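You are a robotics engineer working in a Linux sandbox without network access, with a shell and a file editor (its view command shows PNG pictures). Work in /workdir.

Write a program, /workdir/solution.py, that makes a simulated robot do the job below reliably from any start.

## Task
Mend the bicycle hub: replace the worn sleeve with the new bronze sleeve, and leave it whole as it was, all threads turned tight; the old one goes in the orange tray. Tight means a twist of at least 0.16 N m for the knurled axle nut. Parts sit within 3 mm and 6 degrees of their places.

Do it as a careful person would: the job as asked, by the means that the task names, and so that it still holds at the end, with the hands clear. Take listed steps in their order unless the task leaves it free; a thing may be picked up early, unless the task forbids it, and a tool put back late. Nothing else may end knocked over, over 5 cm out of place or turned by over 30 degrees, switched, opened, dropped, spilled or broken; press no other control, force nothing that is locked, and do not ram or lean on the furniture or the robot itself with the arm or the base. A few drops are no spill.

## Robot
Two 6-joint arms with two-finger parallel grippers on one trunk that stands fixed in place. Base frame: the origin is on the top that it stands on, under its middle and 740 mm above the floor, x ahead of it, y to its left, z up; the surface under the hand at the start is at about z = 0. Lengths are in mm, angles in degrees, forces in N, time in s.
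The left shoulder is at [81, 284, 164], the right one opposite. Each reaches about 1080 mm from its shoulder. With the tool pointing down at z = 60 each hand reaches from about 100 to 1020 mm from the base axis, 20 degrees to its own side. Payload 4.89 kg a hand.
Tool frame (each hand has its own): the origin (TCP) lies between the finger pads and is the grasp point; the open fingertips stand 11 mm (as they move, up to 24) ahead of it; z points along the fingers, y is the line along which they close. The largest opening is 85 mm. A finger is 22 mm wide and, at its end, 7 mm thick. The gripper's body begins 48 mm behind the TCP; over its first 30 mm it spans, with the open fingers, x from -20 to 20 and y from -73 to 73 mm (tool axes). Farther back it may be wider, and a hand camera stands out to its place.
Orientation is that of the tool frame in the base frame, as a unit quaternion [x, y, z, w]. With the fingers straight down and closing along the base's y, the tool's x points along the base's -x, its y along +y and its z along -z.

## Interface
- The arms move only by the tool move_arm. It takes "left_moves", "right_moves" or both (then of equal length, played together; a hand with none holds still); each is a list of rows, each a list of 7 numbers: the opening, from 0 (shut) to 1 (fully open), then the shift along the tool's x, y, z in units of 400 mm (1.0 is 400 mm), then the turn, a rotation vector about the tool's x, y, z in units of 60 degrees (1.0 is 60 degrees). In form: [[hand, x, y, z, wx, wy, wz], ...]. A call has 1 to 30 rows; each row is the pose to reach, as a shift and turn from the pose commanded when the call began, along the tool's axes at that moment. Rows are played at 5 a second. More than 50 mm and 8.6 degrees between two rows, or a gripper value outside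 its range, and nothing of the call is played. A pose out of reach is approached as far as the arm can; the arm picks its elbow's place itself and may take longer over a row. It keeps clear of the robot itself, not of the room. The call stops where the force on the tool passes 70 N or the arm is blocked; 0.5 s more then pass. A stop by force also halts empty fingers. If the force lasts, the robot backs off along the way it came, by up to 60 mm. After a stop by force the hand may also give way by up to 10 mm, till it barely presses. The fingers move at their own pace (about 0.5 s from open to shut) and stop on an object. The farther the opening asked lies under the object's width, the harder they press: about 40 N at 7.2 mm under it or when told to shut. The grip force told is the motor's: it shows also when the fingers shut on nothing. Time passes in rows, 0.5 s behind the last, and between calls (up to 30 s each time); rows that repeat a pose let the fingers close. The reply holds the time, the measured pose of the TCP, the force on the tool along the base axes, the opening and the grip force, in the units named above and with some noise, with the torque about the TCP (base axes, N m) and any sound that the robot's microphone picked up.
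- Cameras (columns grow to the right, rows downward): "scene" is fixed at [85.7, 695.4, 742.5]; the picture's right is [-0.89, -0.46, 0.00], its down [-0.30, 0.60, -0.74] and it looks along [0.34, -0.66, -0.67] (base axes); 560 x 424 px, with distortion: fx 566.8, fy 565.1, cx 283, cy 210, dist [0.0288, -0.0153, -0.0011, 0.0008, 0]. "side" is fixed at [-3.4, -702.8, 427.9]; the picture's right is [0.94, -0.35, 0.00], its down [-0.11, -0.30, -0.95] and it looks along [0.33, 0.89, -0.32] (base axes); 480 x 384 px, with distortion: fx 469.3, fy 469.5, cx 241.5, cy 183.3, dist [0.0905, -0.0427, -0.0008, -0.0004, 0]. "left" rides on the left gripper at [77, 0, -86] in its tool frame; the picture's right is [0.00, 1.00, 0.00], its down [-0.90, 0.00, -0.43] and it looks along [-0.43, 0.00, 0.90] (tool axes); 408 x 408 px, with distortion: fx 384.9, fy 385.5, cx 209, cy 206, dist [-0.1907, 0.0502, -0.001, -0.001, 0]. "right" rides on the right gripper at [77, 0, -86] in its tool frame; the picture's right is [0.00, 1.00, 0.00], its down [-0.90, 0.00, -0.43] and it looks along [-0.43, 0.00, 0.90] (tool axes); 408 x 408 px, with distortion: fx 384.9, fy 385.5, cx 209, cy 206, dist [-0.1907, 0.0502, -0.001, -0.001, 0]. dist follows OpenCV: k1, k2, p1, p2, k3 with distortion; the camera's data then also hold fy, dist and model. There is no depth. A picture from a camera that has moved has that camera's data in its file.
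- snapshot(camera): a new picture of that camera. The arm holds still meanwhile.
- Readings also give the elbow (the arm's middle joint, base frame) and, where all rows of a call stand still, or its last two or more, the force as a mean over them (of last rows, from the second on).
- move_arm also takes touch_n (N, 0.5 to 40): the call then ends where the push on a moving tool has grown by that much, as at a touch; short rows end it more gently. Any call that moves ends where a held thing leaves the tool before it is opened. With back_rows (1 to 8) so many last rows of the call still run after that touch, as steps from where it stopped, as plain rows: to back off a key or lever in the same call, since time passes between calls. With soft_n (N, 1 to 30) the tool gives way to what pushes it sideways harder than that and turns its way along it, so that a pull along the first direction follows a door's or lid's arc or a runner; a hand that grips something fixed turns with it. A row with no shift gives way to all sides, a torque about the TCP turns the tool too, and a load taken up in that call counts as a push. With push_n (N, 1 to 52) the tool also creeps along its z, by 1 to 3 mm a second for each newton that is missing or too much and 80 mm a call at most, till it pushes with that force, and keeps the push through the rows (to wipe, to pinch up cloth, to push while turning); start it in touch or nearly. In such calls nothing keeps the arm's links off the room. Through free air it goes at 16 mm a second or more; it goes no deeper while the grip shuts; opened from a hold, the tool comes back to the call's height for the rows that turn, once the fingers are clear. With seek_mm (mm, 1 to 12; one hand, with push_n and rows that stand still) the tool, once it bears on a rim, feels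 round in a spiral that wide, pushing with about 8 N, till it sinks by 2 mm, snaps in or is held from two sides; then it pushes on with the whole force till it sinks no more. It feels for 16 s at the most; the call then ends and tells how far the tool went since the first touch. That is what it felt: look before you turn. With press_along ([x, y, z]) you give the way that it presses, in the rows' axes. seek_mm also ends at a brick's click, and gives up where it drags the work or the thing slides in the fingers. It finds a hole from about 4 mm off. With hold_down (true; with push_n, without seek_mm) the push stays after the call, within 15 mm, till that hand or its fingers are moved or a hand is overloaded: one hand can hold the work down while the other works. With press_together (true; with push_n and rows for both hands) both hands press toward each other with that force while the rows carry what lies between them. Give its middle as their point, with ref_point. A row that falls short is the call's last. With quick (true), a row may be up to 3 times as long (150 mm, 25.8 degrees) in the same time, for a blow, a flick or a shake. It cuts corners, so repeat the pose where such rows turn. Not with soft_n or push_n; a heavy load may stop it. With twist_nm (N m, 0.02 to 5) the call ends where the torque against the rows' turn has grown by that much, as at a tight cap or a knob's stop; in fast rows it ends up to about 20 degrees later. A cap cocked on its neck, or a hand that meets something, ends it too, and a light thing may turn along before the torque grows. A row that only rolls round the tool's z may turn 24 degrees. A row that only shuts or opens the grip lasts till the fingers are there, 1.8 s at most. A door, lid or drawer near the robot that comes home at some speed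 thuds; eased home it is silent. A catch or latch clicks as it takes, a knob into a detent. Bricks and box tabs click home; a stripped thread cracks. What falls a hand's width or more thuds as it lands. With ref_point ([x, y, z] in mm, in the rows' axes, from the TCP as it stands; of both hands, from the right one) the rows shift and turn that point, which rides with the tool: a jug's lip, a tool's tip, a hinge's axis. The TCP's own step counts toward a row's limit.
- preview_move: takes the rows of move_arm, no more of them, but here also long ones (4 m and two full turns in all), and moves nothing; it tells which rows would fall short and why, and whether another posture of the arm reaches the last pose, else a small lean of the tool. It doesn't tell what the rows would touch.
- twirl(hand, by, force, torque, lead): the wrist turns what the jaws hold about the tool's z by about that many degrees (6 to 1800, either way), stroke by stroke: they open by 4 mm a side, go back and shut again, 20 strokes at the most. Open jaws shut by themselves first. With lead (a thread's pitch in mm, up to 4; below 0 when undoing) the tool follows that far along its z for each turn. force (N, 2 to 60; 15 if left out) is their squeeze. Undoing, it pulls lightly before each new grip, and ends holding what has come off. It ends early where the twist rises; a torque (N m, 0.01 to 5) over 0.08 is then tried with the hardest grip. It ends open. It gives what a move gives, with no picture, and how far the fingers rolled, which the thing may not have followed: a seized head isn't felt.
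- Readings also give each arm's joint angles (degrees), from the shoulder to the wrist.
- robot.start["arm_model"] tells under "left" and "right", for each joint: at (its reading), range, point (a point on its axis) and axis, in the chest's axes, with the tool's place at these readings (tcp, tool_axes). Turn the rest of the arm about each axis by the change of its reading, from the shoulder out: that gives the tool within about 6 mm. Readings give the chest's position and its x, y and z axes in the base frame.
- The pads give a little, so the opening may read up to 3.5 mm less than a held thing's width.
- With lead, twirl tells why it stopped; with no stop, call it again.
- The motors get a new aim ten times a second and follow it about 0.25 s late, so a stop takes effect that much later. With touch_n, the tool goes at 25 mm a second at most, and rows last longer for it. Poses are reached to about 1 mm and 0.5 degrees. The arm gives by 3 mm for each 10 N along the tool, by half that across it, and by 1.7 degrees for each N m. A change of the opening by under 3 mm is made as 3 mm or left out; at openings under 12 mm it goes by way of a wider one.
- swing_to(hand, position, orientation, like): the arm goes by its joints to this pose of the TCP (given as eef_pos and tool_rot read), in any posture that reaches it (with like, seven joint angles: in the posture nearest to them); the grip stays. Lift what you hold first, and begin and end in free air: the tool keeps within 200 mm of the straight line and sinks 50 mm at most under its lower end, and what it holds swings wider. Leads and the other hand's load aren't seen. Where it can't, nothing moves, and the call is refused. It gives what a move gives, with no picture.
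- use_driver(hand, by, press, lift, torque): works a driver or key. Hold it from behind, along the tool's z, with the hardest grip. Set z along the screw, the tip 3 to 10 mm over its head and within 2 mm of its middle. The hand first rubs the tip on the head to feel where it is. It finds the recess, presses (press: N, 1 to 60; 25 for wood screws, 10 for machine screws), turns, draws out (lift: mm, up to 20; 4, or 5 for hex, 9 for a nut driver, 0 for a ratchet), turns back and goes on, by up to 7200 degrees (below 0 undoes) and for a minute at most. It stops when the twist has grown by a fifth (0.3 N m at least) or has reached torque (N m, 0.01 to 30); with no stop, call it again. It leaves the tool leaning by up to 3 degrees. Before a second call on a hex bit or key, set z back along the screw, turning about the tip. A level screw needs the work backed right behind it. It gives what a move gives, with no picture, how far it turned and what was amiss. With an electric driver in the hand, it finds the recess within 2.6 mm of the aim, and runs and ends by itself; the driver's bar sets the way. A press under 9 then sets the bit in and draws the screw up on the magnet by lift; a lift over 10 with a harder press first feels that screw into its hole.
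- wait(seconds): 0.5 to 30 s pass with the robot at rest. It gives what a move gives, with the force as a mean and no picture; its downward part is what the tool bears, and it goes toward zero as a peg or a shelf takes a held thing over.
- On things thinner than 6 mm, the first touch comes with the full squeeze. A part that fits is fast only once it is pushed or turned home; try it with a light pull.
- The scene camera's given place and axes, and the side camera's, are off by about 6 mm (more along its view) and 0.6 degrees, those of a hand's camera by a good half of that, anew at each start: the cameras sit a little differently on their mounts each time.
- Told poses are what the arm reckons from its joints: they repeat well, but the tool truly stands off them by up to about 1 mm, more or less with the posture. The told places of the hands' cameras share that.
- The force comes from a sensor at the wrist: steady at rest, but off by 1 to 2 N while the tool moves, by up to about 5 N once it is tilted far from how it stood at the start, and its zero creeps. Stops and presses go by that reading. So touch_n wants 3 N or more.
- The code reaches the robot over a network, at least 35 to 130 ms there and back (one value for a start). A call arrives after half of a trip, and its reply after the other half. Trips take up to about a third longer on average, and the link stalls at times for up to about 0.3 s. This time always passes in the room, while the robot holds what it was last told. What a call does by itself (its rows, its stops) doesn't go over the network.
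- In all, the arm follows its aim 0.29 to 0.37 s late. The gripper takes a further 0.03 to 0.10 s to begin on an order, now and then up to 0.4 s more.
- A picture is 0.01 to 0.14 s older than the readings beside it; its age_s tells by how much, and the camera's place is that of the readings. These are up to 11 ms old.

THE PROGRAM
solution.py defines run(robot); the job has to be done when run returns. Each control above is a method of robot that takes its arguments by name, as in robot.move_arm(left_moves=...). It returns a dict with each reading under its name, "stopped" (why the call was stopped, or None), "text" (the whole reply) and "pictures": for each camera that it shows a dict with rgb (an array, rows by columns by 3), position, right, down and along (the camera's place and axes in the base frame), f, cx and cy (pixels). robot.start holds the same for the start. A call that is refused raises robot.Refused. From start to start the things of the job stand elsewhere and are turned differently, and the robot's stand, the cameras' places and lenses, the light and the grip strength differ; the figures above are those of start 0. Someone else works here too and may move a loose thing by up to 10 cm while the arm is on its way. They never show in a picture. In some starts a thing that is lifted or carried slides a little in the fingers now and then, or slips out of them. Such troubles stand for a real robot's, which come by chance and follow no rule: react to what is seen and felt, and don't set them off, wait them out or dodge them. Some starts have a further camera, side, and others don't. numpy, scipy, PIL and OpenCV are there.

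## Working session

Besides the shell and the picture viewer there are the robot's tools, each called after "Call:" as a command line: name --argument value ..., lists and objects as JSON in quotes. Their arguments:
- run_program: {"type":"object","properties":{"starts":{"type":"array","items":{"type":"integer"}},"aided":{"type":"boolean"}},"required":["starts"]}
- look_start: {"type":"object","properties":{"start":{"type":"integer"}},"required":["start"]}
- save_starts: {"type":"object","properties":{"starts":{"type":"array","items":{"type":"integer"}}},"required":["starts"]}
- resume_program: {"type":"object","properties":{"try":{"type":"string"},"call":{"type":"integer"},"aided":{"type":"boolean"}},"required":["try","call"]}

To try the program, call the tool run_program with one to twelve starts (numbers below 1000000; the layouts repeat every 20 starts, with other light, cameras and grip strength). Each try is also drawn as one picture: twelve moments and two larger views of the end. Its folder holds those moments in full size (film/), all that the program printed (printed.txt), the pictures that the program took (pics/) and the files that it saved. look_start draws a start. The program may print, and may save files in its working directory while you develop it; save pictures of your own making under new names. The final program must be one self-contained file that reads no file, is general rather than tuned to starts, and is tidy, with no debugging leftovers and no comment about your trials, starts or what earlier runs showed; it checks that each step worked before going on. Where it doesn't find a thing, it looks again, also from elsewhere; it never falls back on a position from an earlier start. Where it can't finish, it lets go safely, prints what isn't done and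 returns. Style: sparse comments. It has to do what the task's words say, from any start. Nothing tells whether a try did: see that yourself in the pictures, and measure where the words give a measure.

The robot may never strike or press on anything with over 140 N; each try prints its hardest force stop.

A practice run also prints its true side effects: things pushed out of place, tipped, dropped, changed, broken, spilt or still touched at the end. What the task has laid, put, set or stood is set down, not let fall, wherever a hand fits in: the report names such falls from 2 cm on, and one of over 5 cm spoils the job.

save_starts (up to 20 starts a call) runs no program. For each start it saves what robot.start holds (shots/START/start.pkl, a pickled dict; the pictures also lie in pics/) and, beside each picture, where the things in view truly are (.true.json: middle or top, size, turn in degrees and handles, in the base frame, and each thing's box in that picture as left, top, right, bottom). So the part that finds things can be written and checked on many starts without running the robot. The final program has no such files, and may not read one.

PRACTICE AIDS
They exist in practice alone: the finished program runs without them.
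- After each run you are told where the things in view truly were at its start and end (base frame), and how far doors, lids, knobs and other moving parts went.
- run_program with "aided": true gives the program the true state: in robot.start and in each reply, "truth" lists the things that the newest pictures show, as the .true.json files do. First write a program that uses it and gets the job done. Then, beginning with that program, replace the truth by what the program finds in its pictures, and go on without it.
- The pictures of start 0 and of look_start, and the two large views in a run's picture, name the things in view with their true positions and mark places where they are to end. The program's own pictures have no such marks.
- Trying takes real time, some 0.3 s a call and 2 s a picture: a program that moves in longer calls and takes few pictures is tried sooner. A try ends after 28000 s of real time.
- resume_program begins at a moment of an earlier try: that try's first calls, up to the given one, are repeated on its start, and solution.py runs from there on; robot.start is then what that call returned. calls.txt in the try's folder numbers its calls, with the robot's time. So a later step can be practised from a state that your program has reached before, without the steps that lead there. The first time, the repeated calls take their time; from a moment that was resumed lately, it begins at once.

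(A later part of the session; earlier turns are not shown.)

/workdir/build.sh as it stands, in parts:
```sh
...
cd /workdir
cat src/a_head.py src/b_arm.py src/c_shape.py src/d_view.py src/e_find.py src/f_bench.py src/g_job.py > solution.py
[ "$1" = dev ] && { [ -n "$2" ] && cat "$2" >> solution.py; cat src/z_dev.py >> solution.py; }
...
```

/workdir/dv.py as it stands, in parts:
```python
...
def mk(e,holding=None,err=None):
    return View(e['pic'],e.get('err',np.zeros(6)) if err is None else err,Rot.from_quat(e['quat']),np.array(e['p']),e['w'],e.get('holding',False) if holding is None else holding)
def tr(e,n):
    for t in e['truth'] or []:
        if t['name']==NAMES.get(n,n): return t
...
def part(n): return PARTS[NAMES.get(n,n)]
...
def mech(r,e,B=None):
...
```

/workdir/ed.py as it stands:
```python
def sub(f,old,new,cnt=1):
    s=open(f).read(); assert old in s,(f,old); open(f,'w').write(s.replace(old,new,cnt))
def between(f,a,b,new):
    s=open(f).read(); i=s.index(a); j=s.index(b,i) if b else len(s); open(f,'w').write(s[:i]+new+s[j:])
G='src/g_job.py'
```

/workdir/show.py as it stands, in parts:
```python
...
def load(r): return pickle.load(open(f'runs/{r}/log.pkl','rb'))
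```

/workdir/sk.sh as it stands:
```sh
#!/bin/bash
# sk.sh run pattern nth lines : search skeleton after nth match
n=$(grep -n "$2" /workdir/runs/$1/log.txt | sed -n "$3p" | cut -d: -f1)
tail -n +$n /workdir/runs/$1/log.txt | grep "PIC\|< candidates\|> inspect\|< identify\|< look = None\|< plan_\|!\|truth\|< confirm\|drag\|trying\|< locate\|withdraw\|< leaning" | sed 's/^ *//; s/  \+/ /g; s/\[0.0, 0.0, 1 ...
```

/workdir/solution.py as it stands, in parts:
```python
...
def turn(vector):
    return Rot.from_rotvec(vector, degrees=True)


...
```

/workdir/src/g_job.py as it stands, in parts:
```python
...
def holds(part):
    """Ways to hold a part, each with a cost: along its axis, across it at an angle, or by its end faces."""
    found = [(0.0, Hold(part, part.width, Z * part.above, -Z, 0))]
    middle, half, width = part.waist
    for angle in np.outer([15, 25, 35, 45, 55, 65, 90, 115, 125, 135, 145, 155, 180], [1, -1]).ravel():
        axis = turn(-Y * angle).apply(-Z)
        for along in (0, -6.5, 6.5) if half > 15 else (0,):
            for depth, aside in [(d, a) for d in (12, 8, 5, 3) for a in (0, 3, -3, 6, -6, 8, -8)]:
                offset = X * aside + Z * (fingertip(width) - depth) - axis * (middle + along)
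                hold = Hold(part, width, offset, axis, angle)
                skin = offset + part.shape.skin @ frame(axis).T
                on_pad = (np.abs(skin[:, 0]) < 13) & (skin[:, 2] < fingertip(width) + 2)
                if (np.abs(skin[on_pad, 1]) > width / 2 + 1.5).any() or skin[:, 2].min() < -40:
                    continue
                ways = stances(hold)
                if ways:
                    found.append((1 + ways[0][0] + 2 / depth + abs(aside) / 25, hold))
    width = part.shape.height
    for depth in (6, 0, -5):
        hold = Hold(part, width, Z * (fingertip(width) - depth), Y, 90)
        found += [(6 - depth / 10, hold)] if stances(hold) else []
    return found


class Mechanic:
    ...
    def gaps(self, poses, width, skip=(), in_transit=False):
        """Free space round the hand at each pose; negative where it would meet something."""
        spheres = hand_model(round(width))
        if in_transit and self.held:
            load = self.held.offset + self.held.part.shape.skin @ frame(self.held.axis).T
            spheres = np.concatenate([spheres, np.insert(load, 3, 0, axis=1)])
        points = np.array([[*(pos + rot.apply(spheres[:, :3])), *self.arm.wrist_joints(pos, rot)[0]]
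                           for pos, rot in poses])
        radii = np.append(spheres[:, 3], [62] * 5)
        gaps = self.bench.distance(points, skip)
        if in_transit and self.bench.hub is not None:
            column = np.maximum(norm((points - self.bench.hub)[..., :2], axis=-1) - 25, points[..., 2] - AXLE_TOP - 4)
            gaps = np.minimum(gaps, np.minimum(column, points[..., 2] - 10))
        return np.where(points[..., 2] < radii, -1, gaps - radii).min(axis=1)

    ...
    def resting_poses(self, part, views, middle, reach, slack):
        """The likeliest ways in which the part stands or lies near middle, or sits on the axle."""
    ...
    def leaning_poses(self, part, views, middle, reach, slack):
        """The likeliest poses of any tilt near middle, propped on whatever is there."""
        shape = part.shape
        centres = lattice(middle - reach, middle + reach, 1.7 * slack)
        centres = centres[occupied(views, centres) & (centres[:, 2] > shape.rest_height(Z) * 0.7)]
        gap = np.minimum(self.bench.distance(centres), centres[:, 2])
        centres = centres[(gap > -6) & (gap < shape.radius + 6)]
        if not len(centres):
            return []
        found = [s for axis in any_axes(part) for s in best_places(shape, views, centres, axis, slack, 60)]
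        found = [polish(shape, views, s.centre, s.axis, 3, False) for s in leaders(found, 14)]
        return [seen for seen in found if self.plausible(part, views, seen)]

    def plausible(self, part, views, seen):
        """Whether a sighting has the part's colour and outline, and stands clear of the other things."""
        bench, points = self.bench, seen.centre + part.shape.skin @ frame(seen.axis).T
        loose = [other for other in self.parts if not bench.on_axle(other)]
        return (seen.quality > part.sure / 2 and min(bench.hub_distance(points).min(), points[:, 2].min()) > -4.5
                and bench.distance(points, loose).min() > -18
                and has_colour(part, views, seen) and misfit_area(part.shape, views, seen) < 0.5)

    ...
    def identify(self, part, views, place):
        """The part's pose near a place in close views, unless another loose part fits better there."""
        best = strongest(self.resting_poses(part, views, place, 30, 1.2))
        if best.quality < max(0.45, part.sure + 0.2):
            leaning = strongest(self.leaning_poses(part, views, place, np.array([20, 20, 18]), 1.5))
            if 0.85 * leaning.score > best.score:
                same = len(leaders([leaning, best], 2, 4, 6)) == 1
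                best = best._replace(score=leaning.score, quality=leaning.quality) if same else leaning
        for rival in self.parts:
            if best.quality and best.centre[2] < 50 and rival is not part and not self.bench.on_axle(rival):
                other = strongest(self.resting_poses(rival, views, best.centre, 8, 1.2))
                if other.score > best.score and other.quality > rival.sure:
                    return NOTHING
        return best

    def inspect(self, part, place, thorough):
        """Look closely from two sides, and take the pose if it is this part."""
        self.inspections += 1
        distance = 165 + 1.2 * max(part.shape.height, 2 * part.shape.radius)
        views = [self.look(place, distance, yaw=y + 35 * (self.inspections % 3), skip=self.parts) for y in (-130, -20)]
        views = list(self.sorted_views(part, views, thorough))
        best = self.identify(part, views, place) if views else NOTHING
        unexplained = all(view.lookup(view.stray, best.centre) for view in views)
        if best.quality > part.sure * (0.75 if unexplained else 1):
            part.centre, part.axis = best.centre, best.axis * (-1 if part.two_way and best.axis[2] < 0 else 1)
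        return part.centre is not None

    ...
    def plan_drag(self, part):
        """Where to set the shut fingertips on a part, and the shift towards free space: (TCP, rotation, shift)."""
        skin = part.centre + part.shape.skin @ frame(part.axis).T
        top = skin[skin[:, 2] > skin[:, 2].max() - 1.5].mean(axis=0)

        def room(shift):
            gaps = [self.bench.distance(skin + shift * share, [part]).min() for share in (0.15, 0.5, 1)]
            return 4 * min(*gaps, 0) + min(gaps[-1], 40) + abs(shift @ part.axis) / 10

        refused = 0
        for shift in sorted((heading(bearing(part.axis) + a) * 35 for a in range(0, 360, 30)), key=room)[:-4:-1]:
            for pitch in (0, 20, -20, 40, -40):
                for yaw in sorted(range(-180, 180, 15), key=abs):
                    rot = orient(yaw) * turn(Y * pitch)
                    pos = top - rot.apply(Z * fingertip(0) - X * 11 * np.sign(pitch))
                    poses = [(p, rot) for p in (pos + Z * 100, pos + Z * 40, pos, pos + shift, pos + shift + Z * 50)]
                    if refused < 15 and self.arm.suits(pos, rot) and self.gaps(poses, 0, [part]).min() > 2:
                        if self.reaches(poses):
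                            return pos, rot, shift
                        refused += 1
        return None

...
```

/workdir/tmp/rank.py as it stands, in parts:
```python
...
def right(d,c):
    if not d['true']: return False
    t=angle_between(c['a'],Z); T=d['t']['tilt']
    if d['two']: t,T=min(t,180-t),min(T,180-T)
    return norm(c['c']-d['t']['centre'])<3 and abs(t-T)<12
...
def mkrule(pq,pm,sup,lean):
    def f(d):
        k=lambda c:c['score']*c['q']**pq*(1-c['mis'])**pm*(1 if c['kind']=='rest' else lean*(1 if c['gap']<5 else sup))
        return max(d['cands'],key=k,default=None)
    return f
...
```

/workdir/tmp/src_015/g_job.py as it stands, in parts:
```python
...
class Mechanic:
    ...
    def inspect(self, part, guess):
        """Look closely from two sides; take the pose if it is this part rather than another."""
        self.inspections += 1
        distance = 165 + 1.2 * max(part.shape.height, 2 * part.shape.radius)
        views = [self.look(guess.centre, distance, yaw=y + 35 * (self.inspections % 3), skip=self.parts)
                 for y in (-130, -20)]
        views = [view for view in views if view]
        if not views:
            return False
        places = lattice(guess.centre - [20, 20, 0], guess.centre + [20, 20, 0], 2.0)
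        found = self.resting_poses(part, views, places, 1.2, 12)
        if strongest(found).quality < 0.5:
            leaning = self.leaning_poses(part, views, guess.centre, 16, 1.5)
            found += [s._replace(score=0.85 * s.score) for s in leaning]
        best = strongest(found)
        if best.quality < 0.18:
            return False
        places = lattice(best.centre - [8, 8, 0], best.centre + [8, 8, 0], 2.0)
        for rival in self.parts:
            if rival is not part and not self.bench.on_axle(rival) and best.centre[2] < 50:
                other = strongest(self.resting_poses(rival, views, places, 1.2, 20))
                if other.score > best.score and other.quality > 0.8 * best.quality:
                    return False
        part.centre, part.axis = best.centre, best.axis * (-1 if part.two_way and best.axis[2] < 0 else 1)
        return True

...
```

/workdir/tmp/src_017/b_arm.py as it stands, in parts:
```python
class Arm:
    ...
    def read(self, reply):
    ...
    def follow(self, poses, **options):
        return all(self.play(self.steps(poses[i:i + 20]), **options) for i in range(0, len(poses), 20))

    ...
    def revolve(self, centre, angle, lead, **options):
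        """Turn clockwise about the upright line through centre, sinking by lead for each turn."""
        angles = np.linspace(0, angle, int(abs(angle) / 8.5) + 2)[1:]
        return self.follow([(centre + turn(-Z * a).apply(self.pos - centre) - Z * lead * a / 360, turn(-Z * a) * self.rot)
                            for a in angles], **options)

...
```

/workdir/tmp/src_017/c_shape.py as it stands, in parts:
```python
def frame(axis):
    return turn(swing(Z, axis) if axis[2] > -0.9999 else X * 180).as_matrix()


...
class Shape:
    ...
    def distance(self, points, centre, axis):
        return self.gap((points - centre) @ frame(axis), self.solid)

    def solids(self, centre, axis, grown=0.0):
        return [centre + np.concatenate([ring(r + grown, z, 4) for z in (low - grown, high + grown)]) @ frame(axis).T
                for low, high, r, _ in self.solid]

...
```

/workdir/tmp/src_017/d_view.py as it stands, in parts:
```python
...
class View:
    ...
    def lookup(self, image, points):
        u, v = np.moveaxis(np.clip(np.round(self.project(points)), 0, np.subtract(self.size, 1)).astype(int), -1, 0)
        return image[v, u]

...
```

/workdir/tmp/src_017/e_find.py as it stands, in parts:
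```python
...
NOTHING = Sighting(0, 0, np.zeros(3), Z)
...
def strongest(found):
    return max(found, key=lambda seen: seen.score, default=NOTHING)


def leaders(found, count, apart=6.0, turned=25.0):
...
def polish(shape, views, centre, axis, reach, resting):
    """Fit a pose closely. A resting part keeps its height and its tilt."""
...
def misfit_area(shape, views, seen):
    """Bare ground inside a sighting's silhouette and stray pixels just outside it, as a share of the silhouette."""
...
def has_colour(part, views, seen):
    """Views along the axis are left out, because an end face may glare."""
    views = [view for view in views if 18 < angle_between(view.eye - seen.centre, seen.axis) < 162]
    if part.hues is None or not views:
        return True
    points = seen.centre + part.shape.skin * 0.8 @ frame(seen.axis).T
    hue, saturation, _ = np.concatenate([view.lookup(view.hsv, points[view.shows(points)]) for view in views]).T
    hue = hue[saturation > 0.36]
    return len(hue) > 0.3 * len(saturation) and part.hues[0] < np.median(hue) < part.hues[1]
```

```bash
cd /workdir; export OMP_NUM_THREADS=1 OPENBLAS_NUM_THREADS=1; python - <<'E'
__name__='x'
exec(open('tmp/rank.py').read())
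f=mkrule(1,1,.5,.85)
rows=[]
for d in D:
    b=f(d)
    if b and b['q']/d['sure']<1.35 and b['q']/d['sure']>0.6: rows.append((d['true'] and right(d,b),round(b['q']/d['sure'],2),round(b['stray'],2),d['name'],b['kind'],np.round(b['c']).tolist(),round(b['mis'],2)))
for r in sorted(rows): print(*r)
E
```

```text
False 0.64 0.0 hub shell rest [150.0, 47.0, 75.0] 0.07
False 0.64 0.49 worn sleeve rest [256.0, 12.0, 17.0] 0.48
False 0.65 0.0 hub shell rest [201.0, 96.0, 76.0] 0.06
False 0.74 0.0 axle nut lean [12.0, 361.0, 32.0] 0.0
False 0.76 0.0 axle nut lean [21.0, 348.0, 34.0] 0.01
False 0.77 0.0 axle nut rest [180.0, 111.0, 23.0] 0.39
False 0.88 0.0 axle nut rest [337.0, 98.0, 23.0] 0.24
False 0.88 0.0 bearing rest [289.0, 164.0, 26.0] 0.28
False 0.9 0.0 axle nut rest [115.0, 107.0, 18.0] 0.37
False 0.9 0.0 hub shell rest [251.0, 95.0, 75.0] 0.22
False 0.9 0.29 bronze sleeve rest [80.0, 4.0, 17.0] 0.11
False 1.0 0.0 axle nut rest [123.0, -13.0, 23.0] 0.38
False 1.1 0.3 bronze sleeve lean [83.0, 2.0, 18.0] 0.17
True 0.9 0.86 sprocket rest [308.0, 78.0, 10.0] 0.14
True 0.91 0.82 sprocket rest [341.0, 210.0, 10.0] 0.17
True 0.96 0.56 axle nut rest [260.0, -61.0, 13.0] 0.4
True 0.96 0.6 axle nut rest [379.0, 92.0, 13.0] 0.36
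True 1.01 0.32 axle nut rest [269.0, 102.0, 13.0] 0.2
True 1.08 0.3 axle nut rest [270.0, 102.0, 13.0] 0.21
True 1.08 0.61 axle nut rest [379.0, 91.0, 13.0] 0.36
True 1.09 0.72 hub shell rest [458.0, -163.0, 28.0] 0.27
True 1.12 0.71 worn sleeve rest [167.0, 99.0, 17.0] 0.03
True 1.14 0.56 bearing rest [186.0, 155.0, 15.0] 0.39
True 1.22 0.74 hub shell rest [166.0, 124.0, 28.0] 0.25
True 1.29 0.05 worn sleeve rest [200.0, 96.0, 72.0] 0.0
True 1.29 0.8 sprocket rest [288.0, 127.0, 10.0] 0.12
True 1.31 0.09 worn sleeve rest [151.0, 46.0, 72.0] 0.01
True 1.33 0.76 hub shell rest [165.0, 132.0, 28.0] 0.23
```

```bash
cd /workdir; export OMP_NUM_THREADS=1 OPENBLAS_NUM_THREADS=1; python - <<'E'
exec(open('ed.py').read())
sub(G,"""        found = [polish(shape, views, s.centre, s.axis, 3, False) for s in leaders(found, 14)]
        return [seen for seen in found if self.plausible(part, views, seen)]
""","""        found = [polish(shape, views, s.centre, s.axis, 3, False) for s in leaders(found, 14)]
        propped = [self.bench.distance(shape.placed(s.centre, s.axis)).min() < 5 for s in found]
        return [seen if prop else seen._replace(score=seen.score / 2)
                for seen, prop in zip(found, propped) if self.plausible(part, views, seen)]
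""")
between(G,"        best = strongest(self.resting_poses(part, views, place, 30, 1.2))","        for rival in self.parts:",
"""        def merit(seen):
            return seen.score * seen.quality * (1 - misfit_area(part.shape, views, seen))

        best = max([NOTHING, *self.resting_poses(part, views, place, 30, 1.2)], key=merit)
        if best.quality < max(0.45, part.sure + 0.2):
            leaning = max([NOTHING, *self.leaning_poses(part, views, place, np.array([20, 20, 18]), 1.5)], key=merit)
            if 0.85 * merit(leaning) > merit(best):
                same = len(leaders([leaning, best], 2, 4, 6)) == 1
                best = best._replace(score=leaning.score, quality=leaning.quality) if same else leaning
""")
between(G,"        best = self.identify(part, views, place) if views else NOTHING","            part.centre, part.axis = best.centre,",
"""        if not views:
            return False
        best = self.identify(part, views, place)
        unexplained = np.mean([view.lookup(view.stray, part.shape.placed(best.centre, best.axis, 0.7)) for view in views])
        if best.quality > part.sure * (0.75 if unexplained > 0.2 else 1.05):
""")
sub('src/c_shape.py',"    def solids(self,","""    def placed(self, centre, axis, scale=1.0):
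        return centre + scale * self.skin @ frame(axis).T

    def solids(self,""")
sub(G,"load = self.held.offset + self.held.part.shape.skin @ frame(self.held.axis).T","load = self.held.part.shape.placed(self.held.offset, self.held.axis)")
sub(G,"skin = offset + part.shape.skin @ frame(axis).T","skin = part.shape.placed(offset, axis)")
sub(G,"self.bench, seen.centre + part.shape.skin @ frame(seen.axis).T","self.bench, part.shape.placed(seen.centre, seen.axis)")
sub(G,"skin = part.centre + part.shape.skin @ frame(part.axis).T","skin = part.shape.placed(part.centre, part.axis)")
sub('src/e_find.py',"points = seen.centre + part.shape.skin * 0.8 @ frame(seen.axis).T","points = part.shape.placed(seen.centre, seen.axis, 0.8)")
E
grep -n "skin @\|skin \*" src/*.py; cat > tmp/q2.py <<'E'
exec(open('dv.py').read())
for r,I,name,g in [('017_start53',(67,68),'axle nut',(270,102,15)),('017_start53',(77,78),'axle nut',(271,103,15)),('017_start53',(74,75),'axle nut',(169.6,108.6,23.4)),('017_start53',(109,110),'axle nut',(123,-13,23)),('017_start47',(19,20),'sprocket',(308.7,77.6,15))]:
    L=load(r); B=pickle.load(open(f'runs/{r}/bench.pkl','rb')); c,y,h=B['holder'][0]; B['holder'][0]=(c*[1,1,0],y,(45,64,10))
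    m=mech(r,L[I[0]],B); p=m.by[name]; V=[mk(L[i]) for i in I]; m.inspections=0
    m.look=lambda *a,**k:V.pop(0)
    print(r,I,m.inspect(p,np.array(g,float),False),p.centre,np.round(p.axis,2).tolist(),tr(L[I[0]],name))
E
timeout 400 python -u tmp/q2.py; ./sk.sh 017_start35 "DROP ('bronze" 1 120 150
```

```text
src/c_shape.py:51:        return centre + scale * self.skin @ frame(axis).T
017_start53 (67, 68) True [269.6 101.8  13.4] [-0.25, -0.97, 0.0] {'name': 'knurled axle nut', 'centre': [269.0, 102.0, 14.0], 'size': [27.0, 27.0, 15.0], 'yaw': -15.0, 'tilt': 90, 'foot_top_z': [-1.0, 29.0]}
017_start53 (77, 78) True [269.3 101.7  13.4] [-0.29, -0.96, 0.0] {'name': 'knurled axle nut', 'centre': [269.0, 102.0, 14.0], 'size': [27.0, 27.0, 15.0], 'yaw': -15.0, 'tilt': 90, 'foot_top_z': [-1.0, 29.0]}
017_start53 (74, 75) False None [0.0, 0.0, -1.0] {'name': 'knurled axle nut', 'centre': [269.0, 102.0, 14.0], 'size': [27.0, 27.0, 15.0], 'yaw': -15.0, 'tilt': 90, 'foot_top_z': [-1.0, 29.0]}
017_start53 (109, 110) False None [0.24, 0.22, -0.95] {'name': 'knurled axle nut', 'centre': [274.0, 104.0, 14.0], 'size': [27.0, 27.0, 15.0], 'yaw': 44.0, 'tilt': 90, 'foot_top_z': [-1.0, 29.0]}
017_start47 (19, 20) True [308.   77.7  10. ] [0.0, 0.0, -1.0] {'name': 'sprocket', 'centre': [308.0, 78.0, 10.0], 'size': [68.0, 68.0, 20.0], 'yaw': -108.0, 'tilt': 180, 'foot_top_z': [0.0, 20.0]}
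! set_down Slipped('the bronze sleeve slipped out of the fingers')|! fetch Slipped('the bronze sleeve slipped out of the fingers')|! bring_over_axle Slipped('the bronze sleeve slipped out of the fingers')|! slide_on Slipped('the bronze sleeve slipped out of the fingers')|the bronze sleeve slipped out of the fingers; trying again|P93|truth bronze sleeve [73.0, -20.0, 17.0] tilt 90 [-4.0, 39.0]|< candidates = [[ 87.9 -22.5 15. ]]|> inspect [[ 87.9 -22.5 15. ], False]|P94|P95|< leaning_poses = [S(199 q0.49 [ 80.5 -19.1 20.1] [0.1, 0.41, 0.91]), S(174 q0.47 [ 78.4 -18. 23.2] [0.95, -0.19, 0.26])]|< identify = S(179 q0.58 [ 81.6 -24.4 16.6] [-0.91, 0.41, 0.0])|< locate = None|< plan_grip = [H(bronze sleeve w33.0 off[13.3 0. 21.8] ax[-0.819, 0.0, -0.574] a-55), [102.9 -34.1 26.7], R(-24 [15. 32. -0.])]|P96|< confirm = [ 74.1 -20.8 16.6]|< plan_place = [[366.2 388.6 41.9], R(-75 [-53. -14. 0.]), 0]|P97|truth bronze sleeve [369.0, 378.0, 18.0] tilt 0 [0.0, 36.0]|< candidates = [[370.8 378. 15. ]]|> inspect [[370.8 378. 15. ], False]|P98|P99|< identify = S(317 q0.78 [368.8 378. 18. ] Z)|< locate = None|< plan_grip = [H(bronze sleeve w33.0 off[ 0. 0. 31.5] ax[-0.0, -0.0, -1.0] a0), [368.8 378. 49.5], R(0 [ 0. -0. 0.])]|P100|< confirm = [368.3 378.2 18. ]|P101|P102|truth bronze sleeve [250.0, 146.0, 184.0] tilt 0 [166.0, 202.0]|P103|truth bronze sleeve [250.0, 147.0, 72.0] tilt 0 [53.0, 90.0]|< plan_grip = [H(hub shell w42.0 off[ 0. 0. 46.5] ax[-0.0, -0.0, -1.0] a0), [337.9 26.6 80.5], R(0 [ 0. -0. 0.])]|P104|truth hub shell [337.0, 27.0, 34.0] tilt 0 [0.0, 68.0]|< confirm = [338.2 26.4 34. ]|P105|truth hub shell [337.0, 26.0, 34.0] tilt 0 [0.0, 68.0]|P106|truth hub shell [249.0, 146.0, 200.0] tilt 0 [166.0, 234.0]|P107|truth hub shell [250.0, 146.0, 76.0] tilt 0 [42.0, 110.0]|< plan_grip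 = [H(bearing w31.0 off[ 0. 0. 22.5] ax[-0.0, -0.0, -1.0] a0), [245. 10.6 28.5], R(0 [ 0. -0. 0.])]|P108|truth bearing [245.0, 11.0, 6.0] tilt 0 [0.0, 12.0]|< confirm = [245.7 10.2 6. ]|P109|truth bearing [245.0, 10.0, 6.0] tilt 0 [0.0, 12.0]|P110|truth bearing [249.0, 146.0, 172.0] tilt 0 [166.0, 178.0]|P111|truth bearing [250.0, 146.0, 113.0] tilt 0 [107.0, 119.0]|< plan_grip = [H(sprocket w29.0 off[ 0. 0. 22.5] ax[-0.0, -0.0, -1.0] a0), [337.9 282.6 32.5], R(0 [ 0. -0. 0.])]|P112|truth sprocket [338.0, 283.0, 10.0] tilt 0 [0.0, 20.0]|< confirm = [338.3 282.6 10. ]|P113|truth sprocket [338.0, 282.0, 10.0] tilt 0 [0.0, 20.0]|! bring_over_axle Slipped('the sprocket slipped out of the fingers')|! slide_on Slipped('the sprocket slipped out of the fingers')|the sprocket slipped out of the fingers; trying again|P114|< candidates = [[338.8 282.1 15. ]]|> inspect [[338.8 282.1 15. ], False]|P115|P116|< leaning_poses = [S(125 q0.33 [337.9 281.4 10.8] [0.01, -0.0, 1.0]), S(60 q0.17 [338.3 284.1 12. ] [-0.05, -0.25, 0.97]), S(47 q0.13 [340.9 280.9 12.|< identify = S(122 q0.33 [337.9 281.2 10. ] Z)|< locate = None|< plan_grip = [H(sprocket w29.0 off[ 0. 0. 22.5] ax[-0.0, -0.0, -1.0] a0), [337.9 281.2 32.5], R(0 [ 0. -0. 0.])]|P117|< confirm = [338.2 281.8 10. ]|P118|! bring_over_axle Slipped('the sprocket slipped out of the fingers')|! slide_on Slipped('the sprocket slipped out of the fingers')|the sprocket slipped out of the fingers; trying again|P119|truth sprocket [329.0, 262.0, 10.0] tilt 0 [0.0, 20.0]|< candidates = [[329. 261.1 15. ]]|> inspect [[329. 261.1 15. ], False]|P120|P121|< leaning_poses = [S(114 q0.31 [328.5 261.5 11.2] [0.02, -0.01, 1.0]), S(41 q0.10 [330. 262.4 6.2] [0.04, 0.02, -1.0]), S(58 q0.15 [331.6 261.6 12.4] |< identify = S(105 q0.28 [328.9 261.3 10. ] Z)|<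 locate = None|< plan_grip = [H(sprocket w29.0 off[ 0. 0. 22.5] ax[-0.0, -0.0, -1.0] a0), [328.9 261.3 32.5], R(0 [ 0. -0. 0.])]|P122|< confirm = [329. 261.6 10. ]|P123|truth sprocket [328.0, 262.0, 10.0] tilt 0 [0.0, 20.0]|P124|truth sprocket [250.0, 147.0, 171.0] tilt 0 [161.0, 182.0]|P125|truth sprocket [251.0, 147.0, 157.0] tilt 3 [145.0, 169.0]|P126|truth sprocket [249.0, 147.0, 12
9.0] tilt 0 [119.0, 139.0]|< plan_grip = [H(axle nut w27.0 off[ 0. 0. 18.5] ax[-0.0, -0.0, -1.0] a0), [368.9 186.6 26. ], R(-120 [ 0. -0. 0.])]|P127|truth axle nut [369.0, 187.0, 8.0] tilt 0 [0.0, 15.0]|< confirm = [369. 186. 7.5]|P128|! bring_over_axle Slipped('the axle nut slipped out of the fingers')|! start_thread Slipped('the axle nut slipped out of the fingers')|! screw_on Slipped('the axle nut slipped out of the fingers')|the axle nut slipped out of the fingers; trying again|P129|truth axle nut [370.0, 187.0, 8.0] tilt 0 [0.0, 15.0]|< candidates = [[371.9 185.9 15. ]]|> inspect [[371.9 185.9 15. ], False]|P130|P131|< identify = S(150 q0.84 [370.3 186.1 7.5] Z)|< locate = None|< plan_grip = [H(axle nut w27.0 off[ 0. 0. 18.5] ax[-0.0, -0.0, -1.0] a0), [370.3 186.1 26. ], R(-120 [ 0. -0. 0.])]|P132|< confirm = [369.8 185.8 7.5]|P133|truth axle nut [370.0, 186.0, 8.0] tilt 1 [0.0, 15.0]
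```

```bash
cd /workdir; cat build.sh; ./build.sh; python -m pyflakes solution.py 2>&1 | head; awk 'length>120{print FILENAME": "FNR": "length}' solution.py; wc -l solution.py; python - <<'E'
import ast,re
s=open('solution.py').read(); t=ast.parse(s)
names=[n.name for n in ast.walk(t) if isinstance(n,(ast.FunctionDef,ast.ClassDef))]+[x.id for n in t.body if isinstance(n,ast.Assign) for x in ast.walk(n.targets[0]) if isinstance(x,ast.Name)]
attrs={n.attr for n in ast.walk(t) if isinstance(n,ast.Attribute) and isinstance(n.ctx,ast.Store)}
for n in set(names)|attrs:
    if len(re.findall(r'\b'+n+r'\b',s))<2: print('unused',n)
print([l for l in s.splitlines() if '#' in l or 'print' in l or 'open(' in l or 'truth' in l])
E
grep -n -B1 -A1 '^$' solution.py | awk 'BEGIN{c=0} /^[0-9]+:$/{c++; if(c==3)print $0; next}{c=0}'; tail -5 solution.py
```

```text
#!/bin/bash
# build.sh [dev [extra file]]
cd /workdir
cat src/a_head.py src/b_arm.py src/c_shape.py src/d_view.py src/e_find.py src/f_bench.py src/g_job.py > solution.py
[ "$1" = dev ] && { [ -n "$2" ] && cat "$2" >> solution.py; cat src/z_dev.py >> solution.py; }
python -c "import ast;ast.parse(open('solution.py').read())" && wc -l solution.py
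1578 solution.py
python3.13: No module named pyflakes
solution.py: 145: 122
solution.py: 1165: 122
1578 solution.py
unused run
['    # Moving', '    # Seeing', '    # Handling', '    # The steps of the job', "                print(f'{trouble}; trying again')", "        print('The hub is mended and the worn sleeve is in the tray.')", "        print(f'Stopped: {reason}. Not done: ' + '; '.join(step[0] for step in steps) + '.')"]
193:
            steps.pop(0)
        print('The hub is mended and the worn sleeve is in the tray.')
    except (GiveUp, Slipped, Blocked, robot.Refused) as reason:
        print(f'Stopped: {reason}. Not done: ' + '; '.join(step[0] for step in steps) + '.')
    mechanic.let_go()
```

```bash
cd /workdir; sed -n '145p;1165p' solution.py; python - <<'E'
exec(open('ed.py').read())
sub('src/b_arm.py',"""        return self.follow([(centre + turn(-Z * a).apply(self.pos - centre) - Z * lead * a / 360, turn(-Z * a) * self.rot)
                            for a in angles], **options)""","""        out = self.pos - centre
        return self.follow([(centre + turn(-Z * a).apply(out) - Z * lead * a / 360, turn(-Z * a) * self.rot)
                            for a in angles], **options)""")
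sub(G,"""        unexplained = np.mean([view.lookup(view.stray, part.shape.placed(best.centre, best.axis, 0.7)) for view in views])
""","""        inside = part.shape.placed(best.centre, best.axis, 0.7)
        unexplained = np.mean([view.lookup(view.stray, inside) for view in views])
""")
s=open('src/b_arm.py').read().rstrip('\n')+'\n\n'; open('src/b_arm.py','w').write(s)
E
./build.sh; awk 'length>120{print FILENAME": "FNR": "length}' solution.py; sed -n 188,197p solution.py; python - <<'E'
import re
s=open('/workdir/solution.py').read()
print([s[m.start()-40:m.end()+30] for m in re.finditer(r'\n{4,}',s)])
print([m.group(0) for m in re.finditer(r'[^\n]\n\n?(?:def|class|@lru)[^\n]*',s) if not m.group(0).startswith('e\ndef')])
E
```

```text
        return self.follow([(centre + turn(-Z * a).apply(self.pos - centre) - Z * lead * a / 360, turn(-Z * a) * self.rot)
        unexplained = np.mean([view.lookup(view.stray, part.shape.placed(best.centre, best.axis, 0.7)) for view in views])
1579 solution.py
        try:
            return 'short' not in self.robot.preview_move(**self.rows(self.steps([*way, *poses])))['text']
        except self.robot.Refused:
            return False


def frame(axis):
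    return turn(swing(Z, axis) if axis[2] > -0.9999 else X * 180).as_matrix()


[]
[]
```

Call:
run_program --starts '[100,101,102,103,104,105,106,107,108,109,110,111]' --aided false

```text
start 100: the program ran to its end; ended at 549 s after 327 calls; force stops 0; side effects: none; picture: runs/018_start100/film.png
truly, at the start (base frame, mm): bronze sleeve middle [200.0, 27.0, 18.0], turned -47.0 degrees; hub shell middle [250.0, 147.0, 76.0], turned -90.0 degrees; sprocket middle [250.0, 147.0, 129.0], turned -90.0 degrees; knurled axle nut middle [250.0, 147.0, 147.0], turned -90.0 degrees; orange tray top [250.0, -153.0, 4.0], turned -90.0 degrees; hub leaflet middle [487.0, 104.0, 133.0], turned -74.0 degrees
truly, at the end (base frame, mm): hub shell middle [250.0, 147.0, 76.0], turned -90.0 degrees; sprocket middle [249.0, 147.0, 129.0], turned -90.0 degrees; knurled axle nut middle [250.0, 147.0, 147.0], turned 59.0 degrees; worn sleeve middle [251.0, -154.0, 22.0], turned -90.0 degrees; orange tray top [250.0, -153.0, 4.0], turned -90.0 degrees; orange tray middle [250.0, -153.0, 15.0], turned -90.0 degrees; hub leaflet middle [487.0, 104.0, 133.0], turned -74.0 degrees; puncture kit middle [170.0, -880.0, 8.0], turned -6.0 degrees
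The hub is mended and the worn sleeve is in the tray.

start 101: the program ran to its end; ended at 561 s after 333 calls; force stops 0; side effects: none; picture: runs/018_start101/film.png
truly, at the start (base frame, mm): bronze sleeve middle [350.0, 138.0, 18.0], turned -20.0 degrees; hub shell middle [250.0, 147.0, 76.0], turned -90.0 degrees; sprocket middle [250.0, 147.0, 129.0], turned -90.0 degrees; knurled axle nut middle [250.0, 147.0, 147.0], turned -90.0 degrees; orange tray top [250.0, -153.0, 4.0], turned -90.0 degrees; hub leaflet middle [557.0, 232.0, 133.0], turned -81.0 degrees
truly, at the end (base frame, mm): bronze sleeve middle [250.0, 147.0, 72.0], turned 149.0 degrees; hub shell middle [250.0, 148.0, 76.0], turned -90.0 degrees; sprocket middle [251.0, 147.0, 129.0], turned -90.0 degrees; knurled axle nut middle [250.0, 147.0, 147.0], turned 60.0 degrees; worn sleeve middle [251.0, -152.0, 22.0], turned -90.0 degrees; orange tray top [250.0, -153.0, 4.0], turned -90.0 degrees; orange tray middle [250.0, -153.0, 15.0], turned -90.0 degrees; puncture kit middle [170.0, -880.0, 8.0], turned -6.0 degrees
The hub is mended and the worn sleeve is in the tray.

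start 102: the program ran to its end; ended at 570 s after 351 calls; force stops 0; side effects: none; picture: runs/018_start102/film.png
truly, at the start (base frame, mm): bronze sleeve middle [392.0, -74.0, 18.0], turned 154.0 degrees; hub shell middle [300.0, 47.0, 76.0], turned -90.0 degrees; sprocket middle [300.0, 47.0, 129.0], turned -90.0 degrees; knurled axle nut middle [300.0, 47.0, 147.0], turned -90.0 degrees; orange tray top [298.0, -199.0, 4.0], turned 17.0 degrees; hub leaflet middle [652.0, -5.0, 133.0], turned -98.0 degrees
truly, at the end (base frame, mm): bronze sleeve middle [301.0, 47.0, 72.0], turned 151.0 degrees; hub shell middle [300.0, 47.0, 76.0], turned -90.0 degrees; sprocket middle [299.0, 47.0, 129.0], turned -89.0 degrees; knurled axle nut middle [300.0, 47.0, 147.0], turned 65.0 degrees; worn sleeve middle [299.0, -200.0, 22.0], turned -135.0 degrees; orange tray top [298.0, -199.0, 4.0], turned 17.0 degrees; orange tray middle [298.0, -199.0, 15.0], turned 17.0 degrees; puncture kit middle [220.0, -980.0, 8.0], turned -6.0 degrees; hub leaflet middle [652.0, -5.0, 133.0], turned -98.0 degrees
The hub is mended and the worn sleeve is in the tray.

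start 103: the program ran to its end; ended at 610 s after 357 calls; force stops 0; side effects: none; picture: runs/018_start103/film.png
truly, at the start (base frame, mm): bronze sleeve middle [462.0, -5.0, 18.0], turned -7.0 degrees; hub shell middle [300.0, 97.0, 76.0], turned -90.0 degrees; sprocket middle [300.0, 97.0, 129.0], turned -90.0 degrees; knurled axle nut middle [300.0, 97.0, 147.0], turned -90.0 degrees; orange tray top [300.0, -203.0, 4.0], turned -90.0 degrees; hub leaflet middle [684.0, 77.0, 133.0], turned -95.0 degrees; orange tray middle [300.0, -203.0, 15.0], turned -90.0 degrees
truly, at the end (base frame, mm): bronze sleeve middle [301.0, 97.0, 72.0], turned -5.0 degrees; hub shell middle [301.0, 97.0, 76.0], turned -90.0 degrees; sprocket middle [300.0, 97.0, 129.0], turned -90.0 degrees; knurled axle nut middle [300.0, 97.0, 147.0], turned 72.0 degrees; worn sleeve middle [301.0, -203.0, 22.0], turned -90.0 degrees; orange tray top [300.0, -203.0, 4.0], turned -90.0 degrees; orange tray middle [300.0, -203.0, 15.0], turned -90.0 degrees; puncture kit middle [220.0, -930.0, 8.0], turned -6.0 degrees
The hub is mended and the worn sleeve is in the tray.

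start 104: the program ran to its end; ended at 565 s after 339 calls; force stops 0; side effects: none; picture: runs/018_start104/film.png
truly, at the start (base frame, mm): bronze sleeve middle [154.0, 104.0, 18.0], turned 17.0 degrees; hub shell middle [250.0, 147.0, 76.0], turned -90.0 degrees; sprocket middle [250.0, 147.0, 129.0], turned -90.0 degrees; knurled axle nut middle [250.0, 147.0, 147.0], turned -90.0 degrees; orange tray top [276.0, -83.0, 4.0], turned -35.0 degrees; hub leaflet middle [584.0, 119.0, 133.0], turned -108.0 degrees
truly, at the end (base frame, mm): bronze sleeve middle [249.0, 147.0, 72.0], turned 18.0 degrees; hub shell middle [250.0, 147.0, 76.0], turned -90.0 degrees; sprocket middle [251.0, 147.0, 129.0], turned -90.0 degrees; knurled axle nut middle [250.0, 147.0, 147.0], turned 65.0 degrees; worn sleeve middle [278.0, -84.0, 22.0], turned -60.0 degrees; orange tray top [276.0, -83.0, 4.0], turned -35.0 degrees; orange tray middle [276.0, -83.0, 15.0], turned -35.0 degrees; hub leaflet middle [584.0, 119.0, 133.0], turned -108.0 degrees; puncture kit middle [170.0, -880.0, 8.0], turned -6.0 degrees
The hub is mended and the worn sleeve is in the tray.

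start 105: the program ran to its end; ended at 665 s after 388 calls; force stops 0; side effects: none; picture: runs/018_start105/film.png
truly, at the start (base frame, mm): bronze sleeve middle [238.0, -28.0, 18.0], turned -180.0 degrees; hub shell middle [200.0, 97.0, 76.0], turned -90.0 degrees; sealed bearing middle [200.0, 97.0, 113.0], turned -90.0 degrees; sprocket middle [200.0, 97.0, 129.0], turned -90.0 degrees; knurled axle nut middle [200.0, 97.0, 147.0], turned -90.0 degrees; orange tray top [200.0, -203.0, 4.0], turned -90.0 degrees; hub leaflet middle [533.0, 199.0, 133.0], turned -70.0 degrees
truly, at the end (base frame, mm): bronze sleeve middle [200.0, 97.0, 72.0], turned -180.0 degrees; hub shell middle [200.0, 97.0, 76.0], turned -89.0 degrees; sprocket middle [201.0, 97.0, 129.0], turned -169.0 degrees; knurled axle nut middle [200.0, 97.0, 147.0], turned 61.0 degrees; worn sleeve middle [201.0, -203.0, 22.0], turned -90.0 degrees; orange tray top [200.0, -203.0, 4.0], turned -90.0 degrees; orange tray middle [200.0, -203.0, 15.0], turned -90.0 degrees; puncture kit middle [120.0, -930.0, 8.0], turned -6.0 degrees; valve box middle [250.0, -930.0, 8.0], turned 5.0 degrees
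the sprocket slipped out of the fingers; trying again
the sprocket slipped out of the fingers; trying again
The hub is mended and the worn sleeve is in the tray.

start 106: the program ran to its end; ended at 586 s after 358 calls; force stops 0; side effects: none; picture: runs/018_start106/film.png
truly, at the start (base frame, mm): bronze sleeve middle [133.0, -2.0, 18.0], turned 147.0 degrees; hub shell middle [250.0, 147.0, 76.0], turned -90.0 degrees; sprocket middle [250.0, 147.0, 129.0], turned -90.0 degrees; knurled axle nut middle [250.0, 147.0, 147.0], turned -90.0 degrees; orange tray top [329.0, -69.0, 4.0], turned -133.0 degrees; hub leaflet middle [505.0, 244.0, 133.0], turned -91.0 degrees; orange tray middle [329.0, -69.0, 15.0], turned -133.0 degrees
truly, at the end (base frame, mm): bronze sleeve middle [251.0, 147.0, 72.0], turned -49.0 degrees; hub shell middle [250.0, 147.0, 76.0], turned -115.0 degrees; sprocket middle [250.0, 147.0, 129.0], turned -90.0 degrees; knurled axle nut middle [250.0, 147.0, 147.0], turned 75.0 degrees; worn sleeve middle [331.0, -69.0, 22.0], turned -105.0 degrees; orange tray top [329.0, -69.0, 4.0], turned -133.0 degrees; orange tray middle [329.0, -69.0, 15.0], turned -133.0 degrees; hub leaflet middle [505.0, 244.0, 133.0], turned -91.0 degrees; puncture kit middle [170.0, -880.0, 8.0], turned -6.0 degrees
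The hub is mended and the worn sleeve is in the tray.

start 107: the program ran to its end; ended at 556 s after 334 calls; force stops 0; side effects: none; picture: runs/018_start107/film.png
truly, at the start (base frame, mm): bronze sleeve middle [120.0, 153.0, 18.0], turned -67.0 degrees; hub shell middle [200.0, 147.0, 76.0], turned -90.0 degrees; sprocket middle [200.0, 147.0, 129.0], turned -90.0 degrees; knurled axle nut middle [200.0, 147.0, 147.0], turned -90.0 degrees; orange tray top [253.0, -14.0, 4.0], turned 70.0 degrees; hub leaflet middle [542.0, 86.0, 133.0], turned -100.0 degrees; orange tray middle [253.0, -14.0, 15.0], turned 70.0 degrees
truly, at the end (base frame, mm): bronze sleeve middle [201.0, 146.0, 72.0], turned -88.0 degrees; hub shell middle [200.0, 147.0, 76.0], turned -90.0 degrees; sprocket middle [200.0, 147.0, 129.0], turned -90.0 degrees; knurled axle nut middle [200.0, 147.0, 147.0], turned 66.0 degrees; worn sleeve middle [255.0, -15.0, 22.0], turned -90.0 degrees; orange tray top [253.0, -14.0, 4.0], turned 71.0 degrees; orange tray middle [253.0, -14.0, 15.0], turned 71.0 degrees; hub leaflet middle [542.0, 86.0, 133.0], turned -100.0 degrees; puncture kit middle [120.0, -880.0, 8.0], turned -6.0 degrees; brown mailer left inner wall middle [170.0, -1008.0, 2.0], turned to 0.0 degrees (shut 90.0, open 0.0); valve box middle [250.0, -880.0, 8.0], turned 5.0 degrees
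truly, parts that move: brown mailer left inner wall turns from 90 (shut) to 0 (open) degrees: 0 at the start, 0 to 0 on the way, 0 at the end
The hub is mended and the worn sleeve is in the tray.

start 108: the program ran to its end; ended at 626 s after 510 calls; force stops 0; side effects: none; picture: runs/018_start108/film.png
truly, at the start (base frame, mm): bronze sleeve middle [217.0, 204.0, 18.0], turned -118.0 degrees; hub shell middle [250.0, 97.0, 76.0], turned -90.0 degrees; sprocket middle [250.0, 97.0, 129.0], turned -90.0 degrees; knurled axle nut middle [250.0, 97.0, 147.0], turned -90.0 degrees; hub leaflet middle [528.0, 96.0, 133.0], turned -90.0 degrees; orange tray middle [250.0, -203.0, 15.0], turned -90.0 degrees
truly, at the end (base frame, mm): bronze sleeve middle [216.0, 205.0, 18.0], turned -118.0 degrees; hub shell middle [250.0, 97.0, 76.0], turned -90.0 degrees; sprocket middle [250.0, 97.0, 129.0], turned -90.0 degrees; knurled axle nut middle [234.0, 186.0, 14.0], turned -126.0 degrees; orange tray top [250.0, -203.0, 4.0], turned -90.0 degrees; puncture kit middle [170.0, -930.0, 8.0], turned -6.0 degrees
the axle nut slipped out of the fingers; trying again
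Stopped: the axle nut was not found. Not done: take off the axle nut; take off the sprocket; take off the bearing; take off the hub shell; put the worn sleeve in the tray; fit the bronze sleeve; fit the hub shell; fit the bearing; fit the sprocket; screw the axle nut on tight; put the worn sleeve in the tray.

start 109: the program ran to its end; ended at 587 s after 359 calls; force stops 0; side effects: none; picture: runs/018_start109/film.png
truly, at the start (base frame, mm): bronze sleeve middle [215.0, -25.0, 18.0], turned 99.0 degrees; hub shell middle [200.0, 97.0, 76.0], turned -90.0 degrees; sprocket middle [200.0, 97.0, 129.0], turned -90.0 degrees; knurled axle nut middle [200.0, 97.0, 147.0], turned -90.0 degrees; orange tray top [200.0, -203.0, 4.0], turned -90.0 degrees; hub leaflet middle [437.0, 25.0, 133.0], turned -83.0 degrees
truly, at the end (base frame, mm): bronze sleeve middle [200.0, 96.0, 72.0], turned 97.0 degrees; hub shell middle [201.0, 97.0, 76.0], turned -90.0 degrees; sprocket middle [199.0, 98.0, 129.0], turned -90.0 degrees; knurled axle nut middle [200.0, 97.0, 147.0], turned 62.0 degrees; worn sleeve middle [201.0, -204.0, 22.0], turned -90.0 degrees; orange tray top [200.0, -203.0, 4.0], turned -90.0 degrees; orange tray middle [200.0, -203.0, 15.0], turned -90.0 degrees; hub leaflet middle [437.0, 25.0, 133.0], turned -83.0 degrees; puncture kit middle [120.0, -930.0, 8.0], turned -6.0 degrees; valve box middle [250.0, -930.0, 8.0], turned 5.0 degrees
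the bearing slipped out of the fingers; trying again
The hub is mended and the worn sleeve is in the tray.

start 110: the program ran to its end; ended at 539 s after 330 calls; force stops 0; side effects: none; picture: runs/018_start110/film.png
truly, at the start (base frame, mm): bronze sleeve middle [310.0, 168.0, 18.0], turned 29.0 degrees; hub shell middle [300.0, 47.0, 76.0], turned -90.0 degrees; sprocket middle [300.0, 47.0, 129.0], turned -90.0 degrees; knurled axle nut middle [300.0, 47.0, 147.0], turned -90.0 degrees; orange tray top [300.0, -253.0, 4.0], turned -90.0 degrees; hub leaflet middle [603.0, -77.0, 133.0], turned -98.0 degrees; orange tray middle [300.0, -253.0, 15.0], turned -90.0 degrees
truly, at the end (base frame, mm): bronze sleeve middle [299.0, 47.0, 72.0], turned 30.0 degrees; hub shell middle [300.0, 47.0, 76.0], turned -90.0 degrees; sprocket middle [299.0, 47.0, 129.0], turned -90.0 degrees; knurled axle nut middle [300.0, 47.0, 147.0], turned 65.0 degrees; worn sleeve middle [301.0, -253.0, 22.0], turned -90.0 degrees; orange tray top [300.0, -253.0, 4.0], turned -90.0 degrees; orange tray middle [300.0, -253.0, 15.0], turned -90.0 degrees; hub leaflet middle [603.0, -77.0, 133.0], turned -98.0 degrees; puncture kit middle [220.0, -980.0, 8.0], turned -6.0 degrees
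The hub is mended and the worn sleeve is in the tray.

start 111: the program ran to its end; ended at 683 s after 397 calls; force stops 0; side effects: none; picture: runs/018_start111/film.png
truly, at the start (base frame, mm): bronze sleeve middle [195.0, 47.0, 18.0], turned 2.0 degrees; hub shell middle [250.0, 147.0, 76.0], turned -90.0 degrees; sprocket middle [250.0, 147.0, 129.0], turned -90.0 degrees; knurled axle nut middle [250.0, 147.0, 147.0], turned -90.0 degrees; orange tray top [250.0, -153.0, 4.0], turned -90.0 degrees; hub leaflet middle [575.0, 235.0, 133.0], turned -84.0 degrees
truly, at the end (base frame, mm): bronze sleeve middle [250.0, 146.0, 72.0], turned 1.0 degrees; hub shell middle [250.0, 148.0, 76.0], turned -91.0 degrees; sprocket middle [251.0, 147.0, 129.0], turned -90.0 degrees; knurled axle nut middle [250.0, 147.0, 147.0], turned 46.0 degrees; worn sleeve middle [251.0, -154.0, 22.0], turned -90.0 degrees; orange tray top [250.0, -153.0, 4.0], turned -90.0 degrees; orange tray middle [250.0, -153.0, 15.0], turned -90.0 degrees; puncture kit middle [170.0, -880.0, 8.0], turned -6.0 degrees
the hub shell slipped out of the fingers; trying again
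The hub is mended and the worn sleeve is in the tray.
```

```bash
cd /workdir; cp solution.py tmp/solution_018.py; cp -r src tmp/src_018; ls runs/018_start108/pics | head -8; ls runs/018_start108/pics | wc -l; cat runs/018_start108/pics/$(ls runs/018_start108/pics | grep json | tail -1) | cut -c1-600; rm -f tmp/a.png; python -c "
import glob,cv2,numpy as np
F=sorted(glob.glob('runs/018_start108/pics/*left.png'))[13:43]
ims=[]
for f in F:
    i=cv2.resize(cv2.imread(f),(330,330)); cv2.putText(i,f.split('/')[-1][:4],(5,20),0,0.6,(0,255,255),2); ims.append(i)
cv2.imwrite('tmp/a.png',np.vstack([np.hstack(ims[j:j+6]) for j in range(0,len(ims)-5,6)]))
"
```

```text
000_left.json
000_left.png
000_right.json
000_right.png
000_scene.json
000_scene.png
000_side.json
000_side.png
126
{"position": [-74.9, 361.1, 206.0], "right": [-0.0807, -0.9967, 0.0005], "down": [-0.9661, 0.078, -0.246], "along": [0.2452, -0.0203, -0.9693], "f": 384.9, "cx": 209.0, "cy": 206.0, "fy": 385.5, "dist": [-0.1907, 0.0502, -0.001, -0.001, 0], "model": "radial", "age_s": 0.026}
```

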